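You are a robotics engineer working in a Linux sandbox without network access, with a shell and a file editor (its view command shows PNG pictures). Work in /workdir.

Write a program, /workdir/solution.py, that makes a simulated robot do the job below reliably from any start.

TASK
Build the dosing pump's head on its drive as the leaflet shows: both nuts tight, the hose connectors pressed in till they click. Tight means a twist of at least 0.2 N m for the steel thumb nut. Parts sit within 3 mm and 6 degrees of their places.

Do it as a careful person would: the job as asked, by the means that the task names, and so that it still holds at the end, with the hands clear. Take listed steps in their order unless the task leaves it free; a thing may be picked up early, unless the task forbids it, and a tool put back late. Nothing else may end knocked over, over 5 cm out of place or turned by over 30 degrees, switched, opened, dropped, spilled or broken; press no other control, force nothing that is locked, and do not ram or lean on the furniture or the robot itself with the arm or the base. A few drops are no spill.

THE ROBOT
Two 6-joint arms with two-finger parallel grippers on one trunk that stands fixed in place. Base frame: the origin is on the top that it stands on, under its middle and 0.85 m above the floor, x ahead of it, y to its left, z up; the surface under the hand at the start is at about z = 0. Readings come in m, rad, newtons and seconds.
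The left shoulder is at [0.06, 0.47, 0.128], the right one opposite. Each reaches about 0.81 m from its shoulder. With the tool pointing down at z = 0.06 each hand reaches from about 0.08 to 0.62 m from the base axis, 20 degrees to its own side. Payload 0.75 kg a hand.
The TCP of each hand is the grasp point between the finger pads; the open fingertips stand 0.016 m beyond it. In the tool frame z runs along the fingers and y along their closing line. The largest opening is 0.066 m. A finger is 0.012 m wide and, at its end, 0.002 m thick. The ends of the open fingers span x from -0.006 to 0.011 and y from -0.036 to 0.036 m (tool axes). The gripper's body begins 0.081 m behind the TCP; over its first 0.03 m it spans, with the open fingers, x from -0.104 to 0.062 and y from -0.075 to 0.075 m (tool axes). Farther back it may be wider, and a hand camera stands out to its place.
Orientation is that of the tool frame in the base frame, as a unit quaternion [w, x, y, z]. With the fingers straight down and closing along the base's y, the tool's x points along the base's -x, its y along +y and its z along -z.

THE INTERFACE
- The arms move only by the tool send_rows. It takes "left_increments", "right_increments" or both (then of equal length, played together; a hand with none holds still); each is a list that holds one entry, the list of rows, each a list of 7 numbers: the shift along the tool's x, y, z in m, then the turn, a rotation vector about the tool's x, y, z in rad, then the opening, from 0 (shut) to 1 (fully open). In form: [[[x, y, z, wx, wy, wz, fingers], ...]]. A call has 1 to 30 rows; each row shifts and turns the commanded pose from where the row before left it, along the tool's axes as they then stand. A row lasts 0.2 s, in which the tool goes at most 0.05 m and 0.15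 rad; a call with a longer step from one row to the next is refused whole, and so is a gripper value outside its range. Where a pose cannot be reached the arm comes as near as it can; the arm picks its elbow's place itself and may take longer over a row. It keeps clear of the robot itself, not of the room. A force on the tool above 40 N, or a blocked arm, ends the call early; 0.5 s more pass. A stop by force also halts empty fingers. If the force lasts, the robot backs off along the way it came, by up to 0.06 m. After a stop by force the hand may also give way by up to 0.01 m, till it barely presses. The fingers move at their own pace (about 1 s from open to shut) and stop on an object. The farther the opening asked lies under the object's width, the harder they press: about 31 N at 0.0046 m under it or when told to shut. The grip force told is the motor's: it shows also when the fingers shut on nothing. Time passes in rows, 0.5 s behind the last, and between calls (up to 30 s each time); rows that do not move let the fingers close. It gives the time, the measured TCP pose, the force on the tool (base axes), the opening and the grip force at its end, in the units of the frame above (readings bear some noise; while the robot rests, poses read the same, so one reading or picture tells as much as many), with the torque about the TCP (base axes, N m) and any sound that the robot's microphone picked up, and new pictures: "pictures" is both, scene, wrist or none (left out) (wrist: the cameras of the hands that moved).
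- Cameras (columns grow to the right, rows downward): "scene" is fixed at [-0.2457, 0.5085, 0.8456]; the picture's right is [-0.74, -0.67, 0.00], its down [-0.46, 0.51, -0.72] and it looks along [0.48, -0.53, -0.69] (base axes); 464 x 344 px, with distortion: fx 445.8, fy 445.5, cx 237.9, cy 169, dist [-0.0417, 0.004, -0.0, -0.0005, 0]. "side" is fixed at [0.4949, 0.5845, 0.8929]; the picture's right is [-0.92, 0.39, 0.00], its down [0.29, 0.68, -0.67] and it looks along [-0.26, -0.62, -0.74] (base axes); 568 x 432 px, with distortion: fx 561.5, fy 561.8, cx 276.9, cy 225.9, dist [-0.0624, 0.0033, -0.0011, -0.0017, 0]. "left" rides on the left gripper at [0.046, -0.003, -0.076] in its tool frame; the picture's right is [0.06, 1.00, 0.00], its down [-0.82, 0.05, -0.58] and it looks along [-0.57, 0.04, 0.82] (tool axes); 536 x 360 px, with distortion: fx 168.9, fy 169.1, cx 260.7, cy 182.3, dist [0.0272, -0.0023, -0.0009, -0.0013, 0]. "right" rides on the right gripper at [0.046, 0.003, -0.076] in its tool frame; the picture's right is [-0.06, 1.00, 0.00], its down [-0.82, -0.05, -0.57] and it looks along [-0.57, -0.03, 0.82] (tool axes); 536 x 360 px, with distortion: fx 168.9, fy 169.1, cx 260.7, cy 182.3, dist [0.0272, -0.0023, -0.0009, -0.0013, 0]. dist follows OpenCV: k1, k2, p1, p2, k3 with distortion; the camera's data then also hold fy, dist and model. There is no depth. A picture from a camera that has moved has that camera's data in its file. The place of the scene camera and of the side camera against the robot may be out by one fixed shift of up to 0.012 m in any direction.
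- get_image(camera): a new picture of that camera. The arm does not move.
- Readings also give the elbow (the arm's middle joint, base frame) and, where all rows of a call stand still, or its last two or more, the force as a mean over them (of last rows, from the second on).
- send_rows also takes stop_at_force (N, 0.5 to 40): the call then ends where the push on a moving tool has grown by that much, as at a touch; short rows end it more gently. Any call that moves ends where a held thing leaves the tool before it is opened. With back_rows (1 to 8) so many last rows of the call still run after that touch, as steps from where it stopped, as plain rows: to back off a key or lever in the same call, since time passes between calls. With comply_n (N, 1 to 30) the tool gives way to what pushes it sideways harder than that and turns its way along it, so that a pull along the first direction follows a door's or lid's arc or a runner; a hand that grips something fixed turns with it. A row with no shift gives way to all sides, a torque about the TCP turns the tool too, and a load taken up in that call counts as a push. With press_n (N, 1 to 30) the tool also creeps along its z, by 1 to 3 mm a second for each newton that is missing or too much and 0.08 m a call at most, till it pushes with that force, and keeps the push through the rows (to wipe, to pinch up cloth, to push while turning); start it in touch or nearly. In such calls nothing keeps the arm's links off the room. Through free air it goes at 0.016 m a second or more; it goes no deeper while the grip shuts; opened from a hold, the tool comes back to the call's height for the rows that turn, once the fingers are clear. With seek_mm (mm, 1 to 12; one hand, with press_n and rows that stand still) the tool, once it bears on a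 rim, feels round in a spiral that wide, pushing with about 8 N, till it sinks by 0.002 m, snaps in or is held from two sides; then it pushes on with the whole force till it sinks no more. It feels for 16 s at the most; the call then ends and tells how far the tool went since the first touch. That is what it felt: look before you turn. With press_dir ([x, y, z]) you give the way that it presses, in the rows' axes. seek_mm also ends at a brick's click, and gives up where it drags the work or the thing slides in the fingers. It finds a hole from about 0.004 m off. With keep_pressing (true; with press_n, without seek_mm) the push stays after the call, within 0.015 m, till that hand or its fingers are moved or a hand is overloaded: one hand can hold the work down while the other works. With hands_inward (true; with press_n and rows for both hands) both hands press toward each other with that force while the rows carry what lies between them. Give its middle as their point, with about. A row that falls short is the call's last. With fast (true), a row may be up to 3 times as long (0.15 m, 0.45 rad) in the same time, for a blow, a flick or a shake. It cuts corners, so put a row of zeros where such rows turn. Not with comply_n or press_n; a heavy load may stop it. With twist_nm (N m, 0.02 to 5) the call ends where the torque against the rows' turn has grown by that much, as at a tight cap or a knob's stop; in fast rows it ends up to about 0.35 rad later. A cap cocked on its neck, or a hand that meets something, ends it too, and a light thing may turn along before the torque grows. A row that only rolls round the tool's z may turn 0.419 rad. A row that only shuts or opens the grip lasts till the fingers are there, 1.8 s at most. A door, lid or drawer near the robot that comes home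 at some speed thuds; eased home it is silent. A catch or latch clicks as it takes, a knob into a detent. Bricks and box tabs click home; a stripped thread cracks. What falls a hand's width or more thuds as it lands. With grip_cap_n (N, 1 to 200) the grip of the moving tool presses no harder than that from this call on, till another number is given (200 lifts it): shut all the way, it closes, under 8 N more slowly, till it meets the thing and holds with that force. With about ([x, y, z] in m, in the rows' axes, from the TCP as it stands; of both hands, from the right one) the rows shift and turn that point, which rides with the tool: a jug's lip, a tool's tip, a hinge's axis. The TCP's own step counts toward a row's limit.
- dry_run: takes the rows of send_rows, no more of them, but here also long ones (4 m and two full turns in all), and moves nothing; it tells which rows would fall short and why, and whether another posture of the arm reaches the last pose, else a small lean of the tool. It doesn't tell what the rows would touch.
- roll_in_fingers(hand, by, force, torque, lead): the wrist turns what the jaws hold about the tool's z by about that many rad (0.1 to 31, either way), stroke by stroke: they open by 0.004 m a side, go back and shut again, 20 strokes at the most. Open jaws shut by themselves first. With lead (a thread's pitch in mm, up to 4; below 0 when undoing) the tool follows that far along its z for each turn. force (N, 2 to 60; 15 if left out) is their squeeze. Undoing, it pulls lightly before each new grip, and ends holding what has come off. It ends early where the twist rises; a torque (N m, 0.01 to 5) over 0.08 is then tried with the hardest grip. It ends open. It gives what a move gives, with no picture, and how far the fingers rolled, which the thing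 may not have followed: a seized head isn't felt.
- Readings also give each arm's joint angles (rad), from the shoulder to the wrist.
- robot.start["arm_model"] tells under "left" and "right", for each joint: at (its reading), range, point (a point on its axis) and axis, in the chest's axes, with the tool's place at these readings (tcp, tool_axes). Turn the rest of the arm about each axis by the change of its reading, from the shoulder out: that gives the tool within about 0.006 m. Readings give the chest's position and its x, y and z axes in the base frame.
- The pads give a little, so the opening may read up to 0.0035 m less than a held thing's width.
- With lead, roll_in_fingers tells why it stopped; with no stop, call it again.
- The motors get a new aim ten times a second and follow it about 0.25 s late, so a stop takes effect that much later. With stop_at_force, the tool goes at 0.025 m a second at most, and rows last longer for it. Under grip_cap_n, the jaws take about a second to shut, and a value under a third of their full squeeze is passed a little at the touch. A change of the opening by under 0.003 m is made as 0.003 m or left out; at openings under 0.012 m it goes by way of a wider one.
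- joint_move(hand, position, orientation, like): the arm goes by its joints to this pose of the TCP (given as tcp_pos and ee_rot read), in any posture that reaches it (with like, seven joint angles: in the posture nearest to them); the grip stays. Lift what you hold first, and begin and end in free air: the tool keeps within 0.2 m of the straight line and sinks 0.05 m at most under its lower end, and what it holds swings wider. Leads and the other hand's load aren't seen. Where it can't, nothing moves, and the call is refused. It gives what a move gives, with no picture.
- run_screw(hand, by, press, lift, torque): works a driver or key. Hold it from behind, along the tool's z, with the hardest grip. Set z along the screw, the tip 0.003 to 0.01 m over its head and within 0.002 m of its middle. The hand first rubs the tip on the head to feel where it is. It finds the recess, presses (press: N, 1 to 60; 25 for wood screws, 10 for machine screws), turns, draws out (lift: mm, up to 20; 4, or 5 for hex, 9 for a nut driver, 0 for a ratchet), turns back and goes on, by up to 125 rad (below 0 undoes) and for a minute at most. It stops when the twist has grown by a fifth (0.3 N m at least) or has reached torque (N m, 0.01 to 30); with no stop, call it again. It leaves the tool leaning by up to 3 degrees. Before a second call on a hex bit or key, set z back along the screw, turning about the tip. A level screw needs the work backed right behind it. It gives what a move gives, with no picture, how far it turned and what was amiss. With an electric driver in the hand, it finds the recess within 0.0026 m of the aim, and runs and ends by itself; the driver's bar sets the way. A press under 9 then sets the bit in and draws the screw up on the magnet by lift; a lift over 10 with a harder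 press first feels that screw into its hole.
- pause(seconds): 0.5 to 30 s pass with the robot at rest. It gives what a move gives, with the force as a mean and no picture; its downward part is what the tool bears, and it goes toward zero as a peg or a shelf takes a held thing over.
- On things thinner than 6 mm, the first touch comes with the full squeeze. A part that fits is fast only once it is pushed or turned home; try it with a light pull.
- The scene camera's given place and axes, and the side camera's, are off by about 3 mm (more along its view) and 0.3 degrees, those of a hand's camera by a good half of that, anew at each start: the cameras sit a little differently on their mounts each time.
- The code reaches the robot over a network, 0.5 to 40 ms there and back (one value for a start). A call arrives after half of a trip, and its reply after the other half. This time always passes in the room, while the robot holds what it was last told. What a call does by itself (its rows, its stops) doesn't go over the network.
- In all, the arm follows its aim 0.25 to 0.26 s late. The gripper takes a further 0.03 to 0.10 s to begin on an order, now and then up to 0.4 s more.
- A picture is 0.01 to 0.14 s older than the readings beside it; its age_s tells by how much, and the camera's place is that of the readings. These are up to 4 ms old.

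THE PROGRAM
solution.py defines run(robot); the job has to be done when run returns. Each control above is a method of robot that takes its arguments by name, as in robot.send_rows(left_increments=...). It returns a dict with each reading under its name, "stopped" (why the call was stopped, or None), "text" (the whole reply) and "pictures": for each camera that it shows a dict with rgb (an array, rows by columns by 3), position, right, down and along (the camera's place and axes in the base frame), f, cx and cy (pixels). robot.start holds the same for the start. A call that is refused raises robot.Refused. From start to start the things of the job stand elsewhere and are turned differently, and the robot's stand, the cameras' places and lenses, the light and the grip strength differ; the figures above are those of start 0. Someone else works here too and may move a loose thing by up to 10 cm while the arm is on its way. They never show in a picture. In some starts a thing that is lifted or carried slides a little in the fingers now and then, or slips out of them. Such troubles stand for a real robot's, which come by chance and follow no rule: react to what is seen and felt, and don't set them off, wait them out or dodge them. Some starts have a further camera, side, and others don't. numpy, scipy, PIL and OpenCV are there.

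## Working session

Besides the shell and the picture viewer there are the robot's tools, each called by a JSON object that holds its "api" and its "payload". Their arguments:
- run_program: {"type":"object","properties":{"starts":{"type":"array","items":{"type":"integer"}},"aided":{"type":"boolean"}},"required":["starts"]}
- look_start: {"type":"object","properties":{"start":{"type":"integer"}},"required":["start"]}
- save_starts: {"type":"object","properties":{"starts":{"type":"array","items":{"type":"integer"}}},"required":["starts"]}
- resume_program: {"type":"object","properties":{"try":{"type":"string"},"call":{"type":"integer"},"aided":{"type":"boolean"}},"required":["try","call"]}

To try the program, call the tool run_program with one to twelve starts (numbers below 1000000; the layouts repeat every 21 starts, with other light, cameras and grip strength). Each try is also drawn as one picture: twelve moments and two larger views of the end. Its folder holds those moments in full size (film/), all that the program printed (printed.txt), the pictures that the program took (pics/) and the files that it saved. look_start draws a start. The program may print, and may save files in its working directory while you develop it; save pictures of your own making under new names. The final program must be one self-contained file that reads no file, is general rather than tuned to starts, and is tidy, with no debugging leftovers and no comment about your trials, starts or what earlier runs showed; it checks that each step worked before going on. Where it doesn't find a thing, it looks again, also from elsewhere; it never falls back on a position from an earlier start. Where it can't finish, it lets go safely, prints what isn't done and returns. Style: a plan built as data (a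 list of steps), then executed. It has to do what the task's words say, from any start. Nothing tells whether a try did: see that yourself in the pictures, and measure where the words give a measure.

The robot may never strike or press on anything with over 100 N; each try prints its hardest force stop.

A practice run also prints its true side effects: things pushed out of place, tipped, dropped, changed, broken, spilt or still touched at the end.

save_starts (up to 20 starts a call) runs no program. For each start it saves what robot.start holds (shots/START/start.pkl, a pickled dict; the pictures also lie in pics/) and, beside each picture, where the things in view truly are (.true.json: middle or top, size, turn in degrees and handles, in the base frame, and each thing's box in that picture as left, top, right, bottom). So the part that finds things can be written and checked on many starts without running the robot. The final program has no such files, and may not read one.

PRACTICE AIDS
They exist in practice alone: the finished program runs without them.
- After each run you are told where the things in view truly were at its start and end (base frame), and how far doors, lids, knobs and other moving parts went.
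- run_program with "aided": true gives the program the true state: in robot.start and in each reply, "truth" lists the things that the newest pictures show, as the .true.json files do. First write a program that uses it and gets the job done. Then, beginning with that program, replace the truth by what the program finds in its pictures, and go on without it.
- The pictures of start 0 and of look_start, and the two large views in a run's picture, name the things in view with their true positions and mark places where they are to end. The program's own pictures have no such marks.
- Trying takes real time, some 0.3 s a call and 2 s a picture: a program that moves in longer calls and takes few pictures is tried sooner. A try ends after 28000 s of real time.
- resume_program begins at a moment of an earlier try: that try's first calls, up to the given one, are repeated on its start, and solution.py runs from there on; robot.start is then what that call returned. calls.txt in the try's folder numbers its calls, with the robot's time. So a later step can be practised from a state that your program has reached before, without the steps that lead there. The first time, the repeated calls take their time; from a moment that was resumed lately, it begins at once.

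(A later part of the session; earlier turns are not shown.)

```bash
cd /workdir; cat s/70_job.py
```

```text
# ---------------------------------------------------------------------------------- the plan

@dataclass(frozen=True)
class Step:
    name: str
    action: str             # 'fit', 'tighten' or 'press'
    kind: str
    place: tuple            # of the part's origin when the step is done
    yaws: tuple = ANY_YAW   # that the part may have there, in degrees
    depth: float = 0.0      # as for a seat
    drop: float = 0.0
    lean: float = STEEPEST
    on_rotor: bool = False  # whether the place turns with the rotor


QUARTERS = (0, 90, 180, 270)
PLAN = [
    Step('rotor on the shaft', 'fit', 'rotor', (0, 0, 75.4), QUARTERS, depth=38, on_rotor=True),
    *(Step(f'roller {n} on its pin', 'fit', 'roller', (*pin, 88.3), depth=25.2, drop=14, lean=32 * DEG, on_rotor=True)
      for n, pin in enumerate(PINS, 1)),
    Step('disc on the pins', 'fit', 'disc', (0, 0, 101.2), QUARTERS, depth=12.2, on_rotor=True),
    Step('cassette on the studs', 'fit', 'cassette', (0, 0, DRIVE_TOP), (0,), depth=56),
    Step('cover on the studs', 'fit', 'cover', (0, 0, 109), (0, 180), depth=17),
    *(step for n, stud in enumerate(STUDS, 1) for step in (
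        Step(f'nut {n} on its stud', 'fit', 'nut', (*stud, 129.3), depth=4.7, lean=17 * DEG),
        Step(f'nut {n} tight', 'tighten', 'nut', (*stud, 122.7)))),
    *(Step(f'connector {n} pressed in', 'press', 'connector', (*port, 117), depth=10, lean=8 * DEG)
      for n, port in enumerate(PORTS, 1)),
]

# Where each hand looks over the table from: x, y and the tool's pitch in degrees.
SURVEY = {'left': [(20, 195, 0), (105, 215, 0), (-80, 195, 0), (-90, 80, 0), (-165, 230, -20)],
          'right': [(20, -175, 0), (-90, -25, 0), (90, -15, 0), (110, -160, 0), (90, -300, 0), (-30, -320, 0),
                    (-90, -200, 0), (-175, -220, -25)]}
PARKED = {'left': pose((330, 440, 270), facing(0)), 'right': pose((330, -440, 270), facing(0))}     # base frame

# Where a part is aimed beside the seat's middle, tap by tap, until it goes in.
AIMS = [(0, 0), (0, 0), (.6, 0), (-.6, 0), (0, .6), (0, -.6), (0, 0), (.8, .8), (-.8, -.8), (.8, -.8), (-.8, .8), (0, 0)]
# How a part may have slid in the fingers: along the tool's x and z, and turned about its y.
SLIPS = [(0, 0, 0), (0, 4, 0), (0, 8, 0), (4, 2, 0), (-4, 2, 0), (0, 1, .25), (0, 1, -.25)]
# Turns of a part after which it looks much the same from afar.
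LOOKALIKES = {'nut': [OTHER_END], 'connector': [OTHER_END],
              **dict.fromkeys(('rotor', 'disc'), [pose(R=turn(yaw * DEG * Z)) for yaw in (-22, 22, 45)])}
SEEN = .45          # a part whose fit scores this much is taken to be there
TIGHT = .3          # the twist in N m to which a nut is tightened
STROKE = 2.85       # how far the wrist rolls either way
SETBACKS = 12       # how often steps may fail before the job is given up


@dataclass
class Load:
    """A part in the fingers."""
    arm: Arm
    part: Part
    handle: Handle
    hold: np.ndarray        # the part's pose in the tool frame
    source: np.ndarray      # the tool's pose when it was gripped


class Job:
    def __init__(self, robot):
        self.robot = robot
        self.calibration = Calibration(robot.start)
        self.arms = {hand: Arm(robot, hand, self.calibration) for hand in HANDS}
        self.leaflet = pose((140, 50, 0), LEANING_BACK)     # until it has been seen
        self.loose, self.refuted, self.done = [], [], []
        self.drive, self.rotor_yaw, self.load = np.eye(4), 0.0, None
        self.surveys, self.surveyed, self.unchecked = 0, False, []

    # What is where

    @property
    def to_do(self):
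        return [step for step in PLAN if step not in self.done]

    def home(self, step):
        return self.drive @ pose(R=turn(self.rotor_yaw * step.on_rotor * Z)) @ pose(step.place)

    def mounted(self, on_rotor=(False, True)):
        last = {(step.kind, step.place[:2]): step for step in self.done if step.on_rotor in on_rotor}
        return [(SHAPES[step.kind], self.home(step)) for step in last.values()]

    @property
    def head(self):
        return Group([(DRIVE, self.drive)] + self.mounted([False]))

    @property
    def landmarks(self):
        return Group([(BOARD, np.eye(4)), (BLOCK, np.eye(4)), (DRIVE, self.drive)] + self.mounted())

    def seat(self, step):
        holder = Group(self.mounted([True])) if step.on_rotor and self.done else self.head
        return Seat(turned_poses(step.kind, self.home(step), step.yaws), step.depth, step.drop, step.lean, holder)

    def bodies(self, but=None):
        room = [(ROOM, self.calibration.base), (TABLE, np.eye(4)), (LEAFLET, self.leaflet)]
        return room + self.blockers(but)

    def blockers(self, but=None):
        return self.landmarks.bodies + [part.body for part in self.loose if part is not but]

    # Seeing

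    def locate(self, shot, learn=True):
        blockers = [part.body for part in self.loose]
        return self.calibration.locate(shot, self.landmarks, blockers, bool(self.load), learn and not self.load)

    def offset_of(self, group, views, play, turn_play):
        """The move, within some play, that takes bodies from where they are taken to be to where they are seen."""
        shapes = [shape for shape, _ in group.bodies]
        blockers = [body for body in self.blockers() if body[0] not in shapes]
        prior = spread([play, play, .3], [.002, .002, turn_play])
        reaches = [r for r in (13, 9, 6) if r < 2 * play] + [4, 2.5, 1.5]
        fit = fit_shape(group, np.eye(4), views, prior, reaches, blockers, apply(group.bodies[0][1], shapes[0].skin.mean(0)))
        self.note = f'holder {fit.score:.2f}/{fit.count} {fit.T[:3, 3].round(1)} {heading(fit.T[:3, 0]) / DEG:.1f}'  #D
        return fit.T if fit.score > SEEN and fit.count > 20 else None

    def look(self, arm, holder=None):
        """A view from the hand's camera; with a holder, places in it count from where that really is."""
        if self.load:
            self.load.part.T = arm.tool @ self.load.hold
        view = self.locate(arm.shoot())
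        self.note = ''  #D
        if holder and (offset := self.offset_of(holder, [view], 1.5, .03)) is not None:
            view.anchor(offset)
        view.note = self.note  #D
        return view

    def follow_drive(self, views):
        """The drive stands loose on the board: notes where it has been pushed to, and tells whether it was."""
        offset = self.offset_of(self.head, views, 8, .08)
        dbg('drive', self.note)  #D
        if offset is None or length(twist_to(self.drive, offset @ self.drive) * [1, 1, 0, 0, 0, 50]) < 1.5:
            return False
        moved = offset @ self.drive
        self.drive = pose((*moved[:2, 3], 0), turn(heading(moved[:3, 0]) * Z))
        return True

    def set_up(self):
        """Finds the station, and each camera's true place on its hand."""
        for camera in ('scene', 'side', 'scene'):
            if camera in self.robot.start['pictures']:
                fit = find_station(self.robot.get_image(camera=camera)['pictures'][camera])
                if fit.score > SEEN:
                    break
        else:
            raise Failed('the drive is nowhere to be seen')
        self.calibration.set_station(fit.T[:3, 3], heading(fit.T[:3, 0]))
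        self.unchecked = [hand for hand in HANDS
                          if not self.calibration.check_mount(hand, self.robot.start['pictures'][hand])]
        dbg('station', fit.score, fit.T[:3, 3], self.unchecked)  #D

    def survey(self):
        """Looks over the whole table, each time from other angles, and finds the parts that are still needed."""
        shots, yaw = [], (0, .3, -.3)[self.surveys % 3]
        self.surveys += 1
        for hand, places in SURVEY.items():
            arm = self.arms[hand]
            for x, y, pitch in places:
                goal = pose((x, y, 200), facing(yaw, pitch * DEG))
                if arm.solve(goal) is not None:
                    self.travel(arm, goal, FULL_OPENING)
                    shots.append(arm.shoot())
                    if hand in self.unchecked and self.calibration.check_mount(hand, shots[-1].picture):
                        self.unchecked.remove(hand)
        self.loose = []
        for _ in range(3):
            for hand in HANDS:
                self.calibration.settle([shot for shot in shots if shot.hand == hand], self.landmarks)
            views = [self.locate(shot, learn=False) for shot in shots]
            if not self.follow_drive([view for view in views if view.located]):
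                break
        dbg('survey', *[view.score for view in views], self.unchecked)  #D
        views = [view for view in views if view.located]
        leaflet = find_leaflet(views[::2])
        dbg('leaflet', leaflet.score, leaflet.count, leaflet.T[:3, 3])  #D
        if leaflet.score > SEEN:
            self.leaflet = leaflet.T
        step = self.to_do[0]
        if step.action != 'tighten' and (part := self.on_seat(step.kind, self.seat(step), views)):
            if self.is_home(part, step):
                self.done.append(step)
            else:
                self.loose.append(part)
        wanted = [step.kind for step in self.to_do if step.action != 'tighten'][len(self.loose):]
        self.loose += find_parts(views, wanted, WORK_AREA, self.blockers() + [(LEAFLET, self.leaflet)], self.refuted)
        self.surveyed = True
        truth(self)  #D

    def on_seat(self, kind, seat, views):
        """The part that sits on the seat, whether all the way down or not; or None."""
        views = sorted(views, key=lambda view: length(view.eye - seat.poses[0][:3, 3]))[:3]
        fits = [fit_shape(SHAPES[kind], shifted(seat.poses[0], z * Z), views, spread([.8, .8, 3], [.02, .02, .05]),
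                          (4, 2.5, 1.5), self.blockers()) for z in np.arange(0, seat.depth + 1, 5)]
        fit = max(fits, key=lambda fit: fit.score)
        dbg('on seat', kind, *[f'{f.score:.2f}/{f.count}@{f.T[2, 3]:.1f}' for f in fits], fit.T[:3, 3], angle(fit.T[:3, 2], Z) / DEG)  #D
        if fit.score > SEEN and length((fit.T - seat.poses[0])[:2, 3]) < 2.5:
            return Part(kind, fit.T)

    def is_home(self, part, step):
        return part.place[2] - step.place[2] < 2.2 and part.tilt < 5 * DEG

    def follow_rotor(self, view):
        """The rotor has some play on its shaft: notes how it is turned."""
        offset = self.offset_of(Group(self.mounted([True])), [view], .5, .05)
        if offset is not None:
            self.rotor_yaw += heading(offset[:3, 0])
        dbg('rotor', self.note, self.rotor_yaw / DEG)  #D

    def refit(self, part, view, play):
        """Fits a loose part anew, given play mm of doubt about its place; tells whether it was seen."""
        starts = [part.T] + [part.T @ other for other in LOOKALIKES.get(part.kind, ()) if play > 2]
        tilt = .04 if part.tilt > .05 else .015
        fit = max((fit_shape(part.shape, T, [view], spread([play, play, .6], [tilt, tilt, play / 30]),
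                             [r for r in (10, 6) if r < 3 * play] + [4, 2.5, 1.5], self.blockers(part))
                   for T in starts), key=lambda fit: fit.score)
        dbg('   refit', view.score, f'{fit.score:.2f}/{fit.count}', twist_to(part.T, fit.T)[:3], twist_to(part.T, fit.T)[3:] / DEG)  #D
        if fit.score > SEEN:
            part.T = fit.T
        return fit.score > SEEN

    def see_load(self, holder=None):
        """Finds where the held part is now; it may have slid in the fingers."""
        arm, part, handle = self.load.arm, self.load.part, self.load.handle
        if arm.opening < handle.width - 4:
            raise Failed(f'the {part.kind} slipped out of the fingers')
        view = self.look(arm, holder)
        axes, centre = np.kron(np.eye(2), view.tool[:3, :3]), np.array(handle.centre, float)
        start, blockers = view.tool @ self.load.hold, self.blockers(part)

        def fit_within(prior, x=0, z=0, pitch=0):
            guess = nudged(start @ pose(centre), axes @ [x, 0, z, 0, pitch, 0]) @ pose(-centre)
            return fit_shape(part.shape, start, [view], axes @ prior @ axes.T, (5, 3, 2, 1.5), blockers, centre, guess)

        fit = fit_within(spread([1.2, .5, .8], [.03, .05, .04]))
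        slid = max((fit_within(spread([5, .7, 6], [.05, .3, .06]), *slip) for slip in SLIPS), key=lambda fit: fit.score)
        e = twist_to(self.load.hold, inverse(view.tool) @ fit.T); e2 = twist_to(self.load.hold, inverse(view.tool) @ slid.T)  #D
        dbg('   load', view.score, getattr(view, 'note', ''), f'fit {fit.score:.2f}/{fit.count}', e[:3], e[3:] / DEG, f'slid {slid.score:.2f}', e2[:3], round(e2[4] / DEG), 'at', fit.T[:3, 3], true_of(self, part, fit.T))  #D
        if slid.score > max(fit.score + .08, SEEN):
            fit, self.load.hold = slid, inverse(view.tool) @ slid.T
        if fit.score < .3:
            raise Failed(f'the {part.kind} does not lie in the fingers as it should')
        part.T = fit.T

    # Moving

    def travel(self, arm, goal, opening=None, then=None):
        """Takes the tool to the goal through free air, with the other arm out of the way."""
        self.park(*(other for other in self.arms.values() if other is not arm))
        self._travel(arm, goal, opening, then)

    def _travel(self, arm, goal, opening=None, then=None):
        q = arm.solve(goal, margin=.03)
        if q is None:
            raise Failed('a pose is out of reach')
        held = self.load.part if self.load and self.load.arm is arm else None
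        load = apply(self.load.hold, held.shape.skin) if held else np.zeros((0, 3))
        path = plan_travel(arm, q, max(arm.opening, opening or 0), self.bodies(held), load)
        arm.follow(path + ([] if then is None else arm.line(then, 15, q)), opening)

    def park(self, *arms):
        for arm in arms:
            goal = self.calibration.base @ PARKED[arm.hand]
            if length((goal - arm.tool)[:3, 3]) > 40:
                self._travel(arm, goal)

    def tool_for(self, goal):
        """The pose of the tool that gives the held part the goal pose; a round part may stay turned as it is."""
        part = self.load.part
        if part.kind in ROUND:
            goal = pose(goal[:3, 3], swing(part.T[:3, 2], goal[:3, 2]) @ part.T[:3, :3])
        return goal @ inverse(part.T) @ self.load.arm.tool

    def take(self, part, transfer):
        """Grips the part and lifts it. Returns False, with empty fingers, if it turns out to lie otherwise."""
        arm, handle, expected = transfer.arm, transfer.handle, part.T
        grip = part.T @ transfer.grip
        self.travel(arm, shifted(grip, -APPROACH * grip[:3, 2]), handle.opening)
        view = self.look(arm)
        if not self.refit(part, view, 4):
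            self.search_near(part, view)
            return False
        if part.kind in ROUND:
            part.T = pose(part.place, swing(expected[:3, 2], part.T[:3, 2]) @ expected[:3, :3])
        change = twist_to(expected, part.T)
        if length(change[:3]) > 8 or length(change[3:]) > 15 * DEG:
            return False
        for correction in range(4):
            arm.go(nudged(arm.tool, twist_to(view.tool, part.T @ transfer.grip)), 15)
            view, expected = self.look(arm), part.T
            if not self.refit(part, view, 1) and correction == 0:
                dbg('   not seen at the grip')  #D
            miss = twist_to(view.tool, part.T @ transfer.grip)
            dbg('   grip miss', miss[:3], miss[3:] / DEG, 'vis-read', twist_to(arm.tool, view.tool)[:3], true_of(self, part, part.T))  #D
            if length(miss[:3]) < 1.6:
                break
        arm.set_fingers(0)
        dbg('   gripped', arm.opening, arm.reading('grasp_force'))  #D
        if abs(arm.opening + 1 - handle.width) > 2.5:
            arm.set_fingers(handle.opening)
            self.refuted.append(part)
            raise Failed(f'the fingers did not close on the {part.kind}')
        hold = inverse(view.tool) @ part.T
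        hold[1, 3] -= apply(hold, np.array(handle.centre, float))[1]        # the fingers centre what they grip
        self.load = Load(arm, part, handle, hold, arm.tool)
        above_drive = abs(part.place[:2]).max() < 70 and part.place[2] > 60
        arm.go(shifted(arm.tool, (max(STUD_TOP + 12 - part.place[2], 30) if above_drive else 30) * Z), 15)
        self.see_load()
        return True

    def search_near(self, part, view):
        """Looks round the place where the part was expected."""
        self.refuted.append(Part(part.kind, part.T))
        area = part.place[:2] - 110, part.place[:2] + 110
        fixed = self.blockers(part) + [(LEAFLET, self.leaflet)]
        found = find_parts([view], [part.kind], area, fixed, [], least=.6)
        if not found:
            raise Failed(f'the {part.kind} is not where it was')
        part.T = found[0].T

    def line_up(self, goal, holder):
        """Brings the held part to the goal pose in free air."""
        for _ in range(3):
            self.load.arm.go(self.tool_for(goal), 10)
            self.see_load(holder)
            miss = twist_to(self.load.arm.tool, self.tool_for(goal))
            if length((goal - self.load.part.T)[:2, 3]) < .8 and length(miss[3:]) < 1.5 * DEG:
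                break

    def lower(self, goal, holder, speed):
        """Lets the held part down toward the goal, and tells how far above it the part stays."""
        self.load.arm.go(self.tool_for(goal), speed, touching=True)
        self.see_load(holder)
        return self.load.part.place[2] - goal[2, 3]

    def enter(self, transfer):
        """Carries the held part over its seat and taps until it goes in."""
        seat, goal = transfer.seat, transfer.goal
        over = shifted(goal, (seat.depth + HOVER) * Z) @ transfer.grip
        self.travel(transfer.arm, over, then=shifted(over, (12 - HOVER) * Z))
        self.see_load(seat.holder)
        for aim in AIMS:
            mouth = shifted(goal, (*aim, seat.depth))
            self.line_up(shifted(mouth, 4 * Z), seat.holder)
            if not seat.depth:
                return
            sunk = 7 - self.lower(shifted(mouth, -7 * Z), seat.holder, 4)
            dbg('   tap', aim, 'sunk', sunk, 'off', (self.load.part.T - goal)[:2, 3], transfer.arm.reading('force'))  #D
            if sunk > min(3, seat.depth / 2) and length((self.load.part.T - goal)[:2, 3]) < 2.5:
                return
            transfer.arm.go(shifted(transfer.arm.tool, 9 * Z), 10)
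            self.see_load(seat.holder)
        raise Failed(f'the {self.load.part.kind} does not go onto its seat')

    def let_down(self, transfer):
        """Lets the held part down the rest of its way."""
        seat = transfer.seat
        for beyond in (0, 2, 5, 8):
            if self.lower(shifted(transfer.goal, (seat.drop - beyond) * Z), seat.holder, 10) - beyond < 1.5:
                return
        raise Failed(f'the {self.load.part.kind} sticks on its way down')

    def press_home(self, transfer):
        """Presses the held connector down, harder and harder, until it clicks."""
        arm, part, correction = transfer.arm, self.load.part, np.zeros(3)
        for force in (6, 12, 17, 21, 24, 27, 30, 33):
            arm.press(self.tool_for(pose(np.r_[transfer.goal[:2, 3], part.place[2]] + correction)), force)
            heard = arm.reply['text']
            self.see_load(transfer.seat.holder)
            dbg('   press', force, extra(arm.reply), arm.reading('force'))  #D
            correction[:2] -= .6 * (part.T - transfer.goal)[:2, 3]
            if 'snap' in heard or 'click' in heard:
                return
        if part.place[2] > transfer.goal[2, 3] + 1:
            raise Failed('the connector does not click')

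    def let_go(self):
        """Takes the push off the held part, opens the fingers and draws them up."""
        arm = self.load.arm
        arm.press(arm.tool, 0)
        arm.set_fingers(self.load.handle.opening)
        self.load = None
        arm.go(shifted(arm.tool, 40 * Z), 15)

    # The steps

    def mount(self, step):
        """Takes a part of the step's kind to its seat, by way of stops if one grip won't do."""
        for _ in range(8):
            seat = self.seat(step)
            part, route = self.choose(step.kind, seat)
            transfer = route[0]
            dbg('== route', step.name, part.place, [(t.arm.hand, round(t.cost, 1), t.goal[:3, 3].round().tolist(), round(angle((t.goal @ t.grip)[:3, 2], -Z) / DEG)) for t in route])  #D
            if not self.take(part, transfer):
                continue
            self.enter(transfer)
            if transfer.seat is seat and step.action == 'press':
                self.press_home(transfer)
            else:
                self.let_down(transfer)
            self.let_go()
            view = self.look(transfer.arm, self.head if transfer.seat is seat else transfer.seat.holder)
            if transfer.seat is seat:
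                self.loose.remove(part)
                found = self.on_seat(step.kind, seat, [view])
                if not (found and self.is_home(found, step)):
                    raise Failed(f'the {step.kind} does not sit in its place')
                self.done.append(step)
                if step.on_rotor:
                    self.follow_rotor(view)
                return
            part.T = pose(np.r_[part.place[:2], transfer.goal[2, 3]], swing(part.T[:3, 2], transfer.goal[:3, 2]) @ part.T[:3, :3])
            self.refit(part, view, 2)
        raise Failed(f'the {step.kind} could not be brought to its seat')

    def choose(self, kind, seat):
        """The loose part of this kind that is easiest to bring to the seat, with its route."""
        best = None, None
        for part in sorted((part for part in self.loose if part.kind == kind), key=lambda part: abs(np.sin(part.tilt))):
            route = Planner(self.arms.values(), self.bodies(part)).route(part, seat)
            if route_cost(route) < route_cost(best[1]):
                best = part, route
            if route_cost(route) < EASY + HANDLING:
                break
        if not best[0]:
            raise Failed(f'no {kind} was found that a hand can bring to its seat')
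        return best

    def tighten(self, step):
        """Screws a nut down stroke by stroke, until it takes the full twist."""
        arm, holder = self.arms['right'], self.seat(step).holder
        over = pose(self.home(step)[:3, 3] + 14.8 * Z, facing(0))
        start = arm.rolled(over, -STROKE)
        self.travel(arm, shifted(start, APPROACH * Z), HANDLES['nut'].opening, then=shifted(start, 12 * Z))
        for stroke in range(12):
            view = self.look(arm, holder)
            for _ in range(3):
                arm.go(nudged(arm.tool, twist_to(view.tool, start)), 10)
                view = self.look(arm, holder)
                dbg('   centre', view.score, view.note, (view.tool - start)[:3, 3])  #D
                if length((view.tool - start)[:3, 3]) < 1.6:
                    break
            arm.set_fingers(0)
            if abs(arm.opening + 1 - HANDLES['nut'].width) > 2.5:
                self.done.pop()
                arm.set_fingers(HANDLES['nut'].opening)
                raise Failed('the nut is not on its stud')
            arm.roll(STROKE - arm.spin, .4, twist_nm=.17)
            dbg('   stroke', stroke, arm.spin, arm.opening, arm.reading('wrist_torque'), arm.reading('force'), extra(arm.reply))  #D
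            twist = self.wring(arm) if arm.reply['stopped'] else 0
            arm.roll(0, .4)
            arm.set_fingers(HANDLES['nut'].opening)
            if twist >= TIGHT:
                arm.go(shifted(arm.tool, 40 * Z), 15)
                self.done.pop()
                found = self.on_seat('nut', self.seat(step), [self.look(arm, holder)])
                self.done += [PLAN[PLAN.index(step) - 1], step]
                return
            arm.roll(-STROKE - arm.spin, .4)
        raise Failed('the nut does not get tight')

    def wring(self, arm):
        """Turns the gripped nut on in small steps, and tells the twist that it holds against them."""
        twists = [0.0]
        while min(twists[-2:]) < TIGHT and len(twists) < 16 and arm.spin < STROKE:
            arm.roll(.085, .04)
            twists.append(-np.array(arm.reading('wrist_torque')) @ arm.tool[:3, 2])
        dbg('   wring', *twists, arm.spin, arm.lag[5])  #D
        return min(twists[-2:])

    def recover(self):
        """After a setback: puts back what is held and draws the hands up."""
        for arm in self.arms.values():
            if self.load and self.load.arm is arm and arm.opening > 4:
                arm.go(shifted(arm.tool, 60 * Z), 15)
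                self.travel(arm, shifted(self.load.source, APPROACH * Z), then=shifted(self.load.source, 2 * Z))
                self.let_go()
            elif arm.tool[2, 3] < 190:
                arm.set_fingers(max(arm.opening, 20))
                arm.go(shifted(arm.tool, 45 * Z), 15)
        self.load = None

    def work(self):
        self.set_up()
        setbacks = 0
        while self.to_do:
            step = self.to_do[0]
            try:
                if self.surveyed:
                    (self.tighten if step.action == 'tighten' else self.mount)(step)
                    print('done:', step.name)
                else:
                    self.survey()
                checkpoint(self)  #D
            except Failed as setback:
                print('setback:', setback)
                setbacks, self.surveyed = setbacks + 1, False
                self.recover()
                if setbacks > SETBACKS:
                    raise


def run(robot):
    job = Job(robot)
    try:
        job.work()
    except Failed as reason:
        print('given up:', reason)
    for step in job.to_do:
        print('not done:', step.name)
    job.park(*job.arms.values())
```

```bash
cd /workdir; cat s/10_geo.py s/20_shape.py
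```

```text
"""Builds the dosing pump's head on its drive, as the leaflet shows.

Lengths are in mm and angles in rad. Places are given in the station frame: its origin lies on the
table under the drive's shaft, x points away from the robot, y to the left and z up.
"""
from dataclasses import dataclass, field
from functools import cache, cached_property
from itertools import islice, product

import cv2
import numpy as np
from scipy.ndimage import gaussian_filter1d, maximum_filter

X, Y, Z = np.eye(3)
DEG = np.pi / 180
HANDS = ('right', 'left')


class Failed(Exception):
    """A step did not work out."""


# ---------------------------------------------------------------------------------- geometry

def turn(vector):
    return cv2.Rodrigues(np.array(vector, float))[0]


def turn_vector(R):
    return cv2.Rodrigues(np.ascontiguousarray(R))[0].ravel()


def unit(v):
    return v / np.maximum(np.linalg.norm(v, axis=-1, keepdims=True), 1e-12)


def length(v):
    return float(np.linalg.norm(v))


def angle(a, b):
    return float(np.arccos(np.clip(unit(a) @ unit(b), -1, 1)))


def heading(v):
    return float(np.arctan2(v[1], v[0]))


def wrap(a, period=2 * np.pi):
    return (a + period / 2) % period - period / 2


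def swing(a, b):
    """The shortest turn that takes direction a to direction b."""
    axis = np.cross(a, b)
    return turn(unit(axis if length(axis) > 1e-9 else np.cross(a, [.3, .5, .8])) * angle(a, b))


def pose(place=(0, 0, 0), R=np.eye(3)):
    T = np.eye(4)
    T[:3, :3], T[:3, 3] = R, place
    return T


def inverse(T):
    return pose(-T[:3, :3].T @ T[:3, 3], T[:3, :3].T)


def apply(T, points):
    return points @ T[:3, :3].T + T[:3, 3]


def shifted(T, shift):
    return pose(T[:3, 3] + shift, T[:3, :3])


def nudged(T, twist):
    """T shifted by twist[:3] and turned about its own origin by twist[3:]."""
    return pose(T[:3, 3] + twist[:3], turn(twist[3:]) @ T[:3, :3])


def twist_to(A, B):
    return np.r_[B[:3, 3] - A[:3, 3], turn_vector(B[:3, :3] @ A[:3, :3].T)]


def facing(yaw, pitch=0.0):
    """Tool axes with the fingers down and the camera looking toward yaw; pitch tips them forward."""
    return turn(yaw * Z) @ turn(-pitch * Y) @ np.diag([-1.0, 1.0, -1.0])


def spread(*deviations):
    return np.diag(np.square(np.concatenate([np.atleast_1d(d) for d in deviations]), dtype=float))


def rectangle(half_x, half_y, x=0.0, y=0.0):
    return [(x + i * half_x, y + j * half_y) for i, j in ((-1, -1), (1, -1), (1, 1), (-1, 1))]


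# ------------------------------------------------------------------------------------ shapes

# How the inner side of an edge differs from its outer side, as weights on red, green and blue.
CUES = {'bright': (1 / 3, 1 / 3, 1 / 3), 'dark': (-1 / 3, -1 / 3, -1 / 3), 'red': (1, -.5, -.5),
        'green': (-.6, 1.2, -.6), 'blue': (-.5, -.5, 1), 'not red': (-.8, 0, 0),
        'not blue': (0, 0, -.8), 'cream': (.6, .4, -.3), 'any': (0, 0, 0), 'stripe': (0, 0, 0)}
CUE = {name: i for i, name in enumerate(CUES)} | {None: -1}
CUE_WEIGHTS = np.array(list(CUES.values()), np.float32)


class Shape:
    """Edges that show in a picture, and solids that hide things and stand in the hand's way.

    An edge lies between two faces. It has one cue for when it is the outline (one face shows) and
    one for when it is a crease (both show).
    """

    def __init__(self):
        self.edges, self.barrels, self.boxes, self.posts = np.zeros((0, 14)), [], [], []

    def _add(self, points, along, face, side, outline, crease):
        columns = [np.broadcast_to(v, points.shape) for v in (points, along, face, side)]
        cues = np.broadcast_to([CUE[outline], CUE[crease]], (len(points), 2))
        self.edges = np.vstack([self.edges, np.hstack(columns + [cues])])

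    def line(self, a, b, face, side, outline, crease, count):
        a, b = np.array(a, float), np.array(b, float)
        self._add(a + (np.arange(count)[:, None] + .5) / count * (b - a), unit(b - a), face, side, outline, crease)

    def rim(self, centre, radius, face, outline, crease, count, arc=(0, 2 * np.pi), outward=1):
        a = arc[0] + (np.arange(count) + .5) / count * (arc[1] - arc[0])
        out = np.c_[np.cos(a), np.sin(a), 0 * a]
        self._add(centre + radius * out, np.cross(Z, out), face, outward * out, outline, crease)

    def spot(self, centre, radius, face, cue, count):
        """A round mark or hole in a flat face."""
        self.rim(centre, radius, face, None, cue, count, outward=1e-3)

    def border(self, corners, z, face, outline, crease, counts, trim, outward=1):
        for i, (a, b) in enumerate(zip(corners, corners[1:] + corners[:1])):
            a, b = np.r_[a, z], np.r_[b, z]
            along = unit(b - a)
            self.line(a + trim * along, b - trim * along, face, outward * np.cross(along, Z), outline, crease,
                      counts[i % len(counts)])

    def barrel(self, centre, low, high, cue, count):
        """The two outlines of an upright round wall; low and high are (z, radius)."""
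        share = (np.arange(count) + .5) / count
        z, radius = (np.array(low) + share[:, None] * np.subtract(high, low)).T
        self.barrels.append((np.array(centre, float), z, radius, (high[1] - low[1]) / (high[0] - low[0]), CUE[cue]))

    def box(self, low, high):
        self.boxes.append((np.minimum(low, high).astype(float), np.maximum(low, high).astype(float)))

    def post(self, centre, radius, low, high):
        self.posts.append((np.array(centre, float), radius, low, high))

    def contour(self, eye):
        """Edge points that face the eye: their places, directions, outward directions and cues."""
        points, along, face, side = np.hsplit(self.edges[:, :12], 4)
        sight = unit(eye - points)
        flat = np.linalg.norm(side, axis=1) < .5
        a = (face * sight).sum(1)
        b = np.where(flat, a, (side * sight).sum(1))
        both = (a > 0) & (b > 0)
        cue = np.where(both, self.edges[:, 13], np.where((a > 0) | (b > 0), self.edges[:, 12], -1))
        cue[(abs(a) < .1) | (abs(b) < .08)] = -1
        rows = [np.c_[points, along, np.where(both[:, None], unit(side), face + side), cue]]
        for centre, z, radius, slope, cue in self.barrels:
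            away = eye[:2] - centre
            cosine = (radius + slope * (eye[2] - z)) / max(length(away), 1e-6)
            for sign in (1, -1):
                a = heading(away) + sign * np.arccos(np.clip(cosine, -1, 1))
                out = np.c_[np.cos(a), np.sin(a), 0 * a]
                rows.append(np.c_[centre + radius[:, None] * out[:, :2], z, Z + slope * out, out,
                                  np.where(abs(cosine) < .9, cue, -1)])
        rows = np.vstack(rows)
        rows = rows[rows[:, 9] >= 0]
        if (plain := rows[:, 9] == CUE['green']).any():     # all of one colour: only its outline shows
            beside = rows[:, :3] + unit(rows[:, 6:9])
            rows = rows[~(plain & self.hides(beside + 50 * unit(beside - eye), eye, -.2))]
        return rows[:, :3], rows[:, 3:6], rows[:, 6:9], rows[:, 9].astype(int)

    def hides(self, points, eye, margin):
        sight = eye - points
        sight[abs(sight) < 1e-9] = 1e-9
        hidden = np.zeros(len(points), bool)
        for low, high in self.boxes:
            a, b = (low - margin - points) / sight, (high + margin - points) / sight
            hidden |= np.minimum(np.maximum(a, b).min(1), 1) > np.maximum(np.minimum(a, b).max(1), 0) + 1e-6
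        for centre, radius, low, high in self.posts:
            off = points[:, :2] - centre
            square, mixed = (sight[:, :2] ** 2).sum(1), (off * sight[:, :2]).sum(1)
            root = np.sqrt(np.maximum(mixed ** 2 - square * ((off ** 2).sum(1) - (radius + margin) ** 2), 0))
            a, b = (low - margin - points[:, 2]) / sight[:, 2], (high + margin - points[:, 2]) / sight[:, 2]
            enter = np.maximum((-mixed - root) / square, np.minimum(a, b))
            leave = np.minimum((-mixed + root) / square, np.maximum(a, b))
            hidden |= np.minimum(leave, 1) > np.maximum(enter, 0) + 1e-6
        return hidden

    def distance(self, points):
        """How far each point is from the solids; negative inside."""
        beyond = [np.maximum(low - points, points - high) for low, high in self.boxes]
        beyond += [np.c_[np.linalg.norm(points[:, :2] - centre, axis=1) - radius,
                         np.maximum(low - points[:, 2], points[:, 2] - high)]
                   for centre, radius, low, high in self.posts]
        return np.min([np.linalg.norm(np.maximum(b, 0), axis=1) + np.minimum(b.max(1), 0) for b in beyond], axis=0)

    @cached_property
    def bounds(self):
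        return self.skin.min(0), self.skin.max(0)

    @cached_property
    def skin(self):
        """Points on the solids' edges."""
        ring = np.c_[np.cos(np.arange(12) * np.pi / 6), np.sin(np.arange(12) * np.pi / 6)]
        points = [np.c_[centre + radius * ring, np.full(12, z)]
                  for centre, radius, low, high in self.posts for z in (low, high)]
        for low, high in self.boxes:
            steps = [np.linspace(a, b, min(int((b - a) / 14) + 2, 12)) for a, b in zip(low, high)]
            points.append(np.array(list(product(steps[0], steps[1], (low[2], high[2])))))
        return np.vstack(points)


class Group:
    """Shapes that keep their places to each other; a body is a shape with its pose."""

    def __init__(self, bodies):
        self.bodies = bodies

    def contour(self, eye):
        pieces = []
        for shape, T in self.bodies:
            points, along, out, cues = shape.contour(apply(inverse(T), eye))
            pieces.append((apply(T, points), along @ T[:3, :3].T, out @ T[:3, :3].T, cues))
        return [np.concatenate(column) for column in zip(*pieces)]

    def hides(self, points, eye, margin):
        return np.any([shape.hides(apply(inverse(T), points), apply(inverse(T), eye), margin)
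                       for shape, T in self.bodies], axis=0)


BOARD_TOP, BLOCK_TOP, DRIVE_TOP, SHAFT_TOP, STUD_TOP = 8.0, 20.0, 70.0, 109.0, 126.0
BOARD_LOW, BOARD_HIGH = np.array([-145.0, -310.0]), np.array([105.0, 310.0])
DRIVE_LOW, DRIVE_HIGH = np.array([-74.5, -74.3]), np.array([64.0, 74.3])
BLOCK_HOLES = [(-95.0, -235.4), (-95.0, -279.4)]
STUDS = [(0.0, -49.0), (0.0, 49.0)]
PORTS = [(-52.0, -46.0), (-52.0, 46.0)]
PINS = [(20.5, 0.0), (0.0, 20.5), (-20.5, 0.0), (0.0, -20.5)]


def board_shape():
    """The kit's board with its white line."""
    s = Shape()
    s.border(rectangle(120, 305, x=-20), BOARD_TOP, Z, None, 'stripe', [24, 60], trim=6, outward=1e-3)
    s.box((*BOARD_LOW, -10), (*BOARD_HIGH, BOARD_TOP))
    return s


def block_shape():
    """The small block on the board in whose holes a connector can stand."""
    s = Shape()
    s.border(rectangle(12.3, 34.2, x=-95, y=-257.4), BLOCK_TOP, Z, 'bright', 'bright', [5, 12], trim=4)
    for hole in BLOCK_HOLES:
        s.spot((*hole, BLOCK_TOP), 3.7, Z, 'dark', 14)
    s.box((-107.3, -291.6, 0), (-82.7, -223.2, BLOCK_TOP - .3))
    return s


def drive_shape():
    s = Shape()
    s.border(rectangle(69.2, 74.3, x=-5.3), 69.2, Z, 'bright', None, [20], trim=8)
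    for stud in STUDS:
        s.barrel(stud, (74, 2.7), (110, 2.7), 'dark', 8)
        s.post(stud, 2.8, DRIVE_TOP, STUD_TOP)
    s.box((*DRIVE_LOW, 0), (*DRIVE_HIGH, 69))
    s.post((0, 0), 6.5, DRIVE_TOP, SHAFT_TOP)
    return s


def wheel_shape(colour, pins):
    """The rotor (with pins) or the disc (with holes for them); the origin is the plate's middle."""
    s = Shape()
    s.rim((0, 0, 4.4), 28, Z, colour, 'bright', 48)
    s.rim((0, 0, -4.4), 28, -Z, colour, None, 48)
    s.border(rectangle(5.3, 5.3), 4.4, Z, None, 'not ' + colour, [4], trim=1.2, outward=1e-3)
    s.post((0, 0), 28, -4.4, 4.4)
    for pin in PINS:
        if pins:
            s.barrel(pin, (9, 2.7), (24, 2.7), 'any', 6)
            s.post(pin, 2.7, 4, 29)
        else:
            s.spot((*pin, 4.4), 3.25, Z, 'not ' + colour, 10)
    return s


def roller_shape():
    """The origin is its middle."""
    s = Shape()
    for face in (Z, -Z):
        s.rim(8.5 * face, 8, face, 'any', 'any', 24)
        s.spot(8.5 * face, 3, face, 'dark', 14)
    s.barrel((0, 0), (-6.5, 8), (6.5, 8), 'any', 5)
    s.post((0, 0), 8, -8.5, 8.5)
    return s


def nut_shape():
    """The origin is its middle; the knurled head is on top and the collar below."""
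    s = Shape()
    s.rim((0, 0, 8), 12.6, Z, 'any', 'any', 28)
    s.rim((0, 0, -4), 12.6, -Z, 'any', 'any', 28)
    s.barrel((0, 0), (-3, 12.6), (7, 12.6), 'any', 5)
    s.rim((0, 0, -8), 6, -Z, 'any', 'any', 14)
    s.barrel((0, 0), (-7.5, 6), (-4.5, 6), 'any', 2)
    for face in (Z, -Z):
        s.spot(8 * face, 2.9, face, 'dark', 12)
    s.post((0, 0), 12.6, -4, 8)
    s.post((0, 0), 6, -8, -3)
    return s


def cassette_shape():
    """The origin lies in its underside, on the shaft's axis."""
    s = Shape()
    for side, stud, port in zip((-1, 1), STUDS, PORTS):
        s.spot((*stud, 39), 2.9, Z, 'dark', 12)
        s.spot((*port, 39), 9.16, Z, 'bright', 24)
        s.spot((*port, 39), 3.5, Z, 'dark', 12)
        s.line((-60, side * 33.45, 39), (0, side * 33.45, 39), Z, -side * Y, 'any', 'bright', 12)
        s.line((-60, side * 62.2, 39), (44, side * 62.2, 39), Z, side * Y, 'any', 'bright', 16)
        s.line((-66, side * 36, 39), (-66, side * 57, 39), Z, -X, 'any', 'bright', 5)
        s.line((50, side * 20, 39), (50, side * 56, 39), Z, X, 'any', 'bright', 7)
        s.box((-66, side * 33.5, 0), (50, side * 62, 39))
        s.box((24, side * 24, 0), (50, side * 34, 39))
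    s.rim((0, 0, 39), 33.45, Z, 'any', 'bright', 16, arc=(-np.pi / 2, np.pi / 2), outward=-1)
    s.border(rectangle(6, 16, x=44), 58.5, Z, 'any', 'bright', [3, 8], trim=2)
    s.box((33.5, -34, 0), (50, 34, 39))
    s.box((38, -16, 39), (50, 16, 58.5))
    return s


def cover_shape():
    """The origin is the middle of its underside."""
    s = Shape()
    for z, face in ((0, -Z), (6, Z)):
        s.border(rectangle(34, 62), z, face, 'any', None, [10, 20], trim=6)
    for stud in STUDS:
        s.spot((*stud, 6), 2.9, Z, 'any', 12)
    s.rim((0, 0, 25.5), 9.1, Z, 'blue', None, 24)
    s.rim((0, 0, 12.5), 9.1, -Z, 'blue', None, 12)
    s.barrel((0, 0), (14, 9.1), (24, 9.1), 'blue', 6)
    s.box((-34, -62, 0), (34, 62, 6))
    s.post((0, 0), 9.1, 12, 25.5)
    return s


def connector_shape():
    """The origin is its middle; the plug points down and the barb up."""
    s = Shape()
    s.rim((0, 0, -18), 2.6, -Z, 'green', None, 8)
    s.barrel((0, 0), (-16, 3.3), (-9.5, 3.3), 'green', 4)
    s.rim((0, 0, -8), 6.9, -Z, 'green', None, 20)
    s.barrel((0, 0), (-7, 6.9), (5, 6.9), 'green', 7)
    s.rim((0, 0, 6), 6.9, Z, 'green', None, 20)
    s.barrel((0, 0), (9.5, 3.2), (16.5, 2.1), 'green', 5)
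    s.rim((0, 0, 18), 1.7, Z, 'green', None, 6)
    s.post((0, 0), 3.3, -17.5, -8)
    s.post((0, 0), 6.9, -8, 6)
    s.post((0, 0), 2.1, 6, 17.5)
    return s


def finger_shape():
    """The outline of the open fingers' ends as the hand's camera sees it, in the tool frame."""
    s = Shape()
    lines = [((-4, 34.56, 16), (-12.5, 35.98, -18), (0, -1, 0), 20),
             ((8.14, 37, 17), (12.97, 48.5, -8), (1, 1, 0), 20),
             ((-2, 33.73, 18.3), (3, 33.87, 18.8), (0, -1, 0), 4)]
    for (a, b, out, count), mirror in product(lines, ([1, 1, 1], [1, -1, 1])):
        a, b, out = np.multiply([a, b, out], mirror)
        s.line(a, b, unit([46, 0, -76] - a), 1e-3 * out, None, 'dark', count)
    return s


BOARD, BLOCK, DRIVE, FINGERS = board_shape(), block_shape(), drive_shape(), finger_shape()
STATION = Group([(shape, np.eye(4)) for shape in (BOARD, BLOCK, DRIVE)])
SHAPES = {'rotor': wheel_shape('blue', pins=True), 'disc': wheel_shape('red', pins=False),
          'roller': roller_shape(), 'nut': nut_shape(),
          'cassette': cassette_shape(), 'cover': cover_shape(), 'connector': connector_shape()}
```

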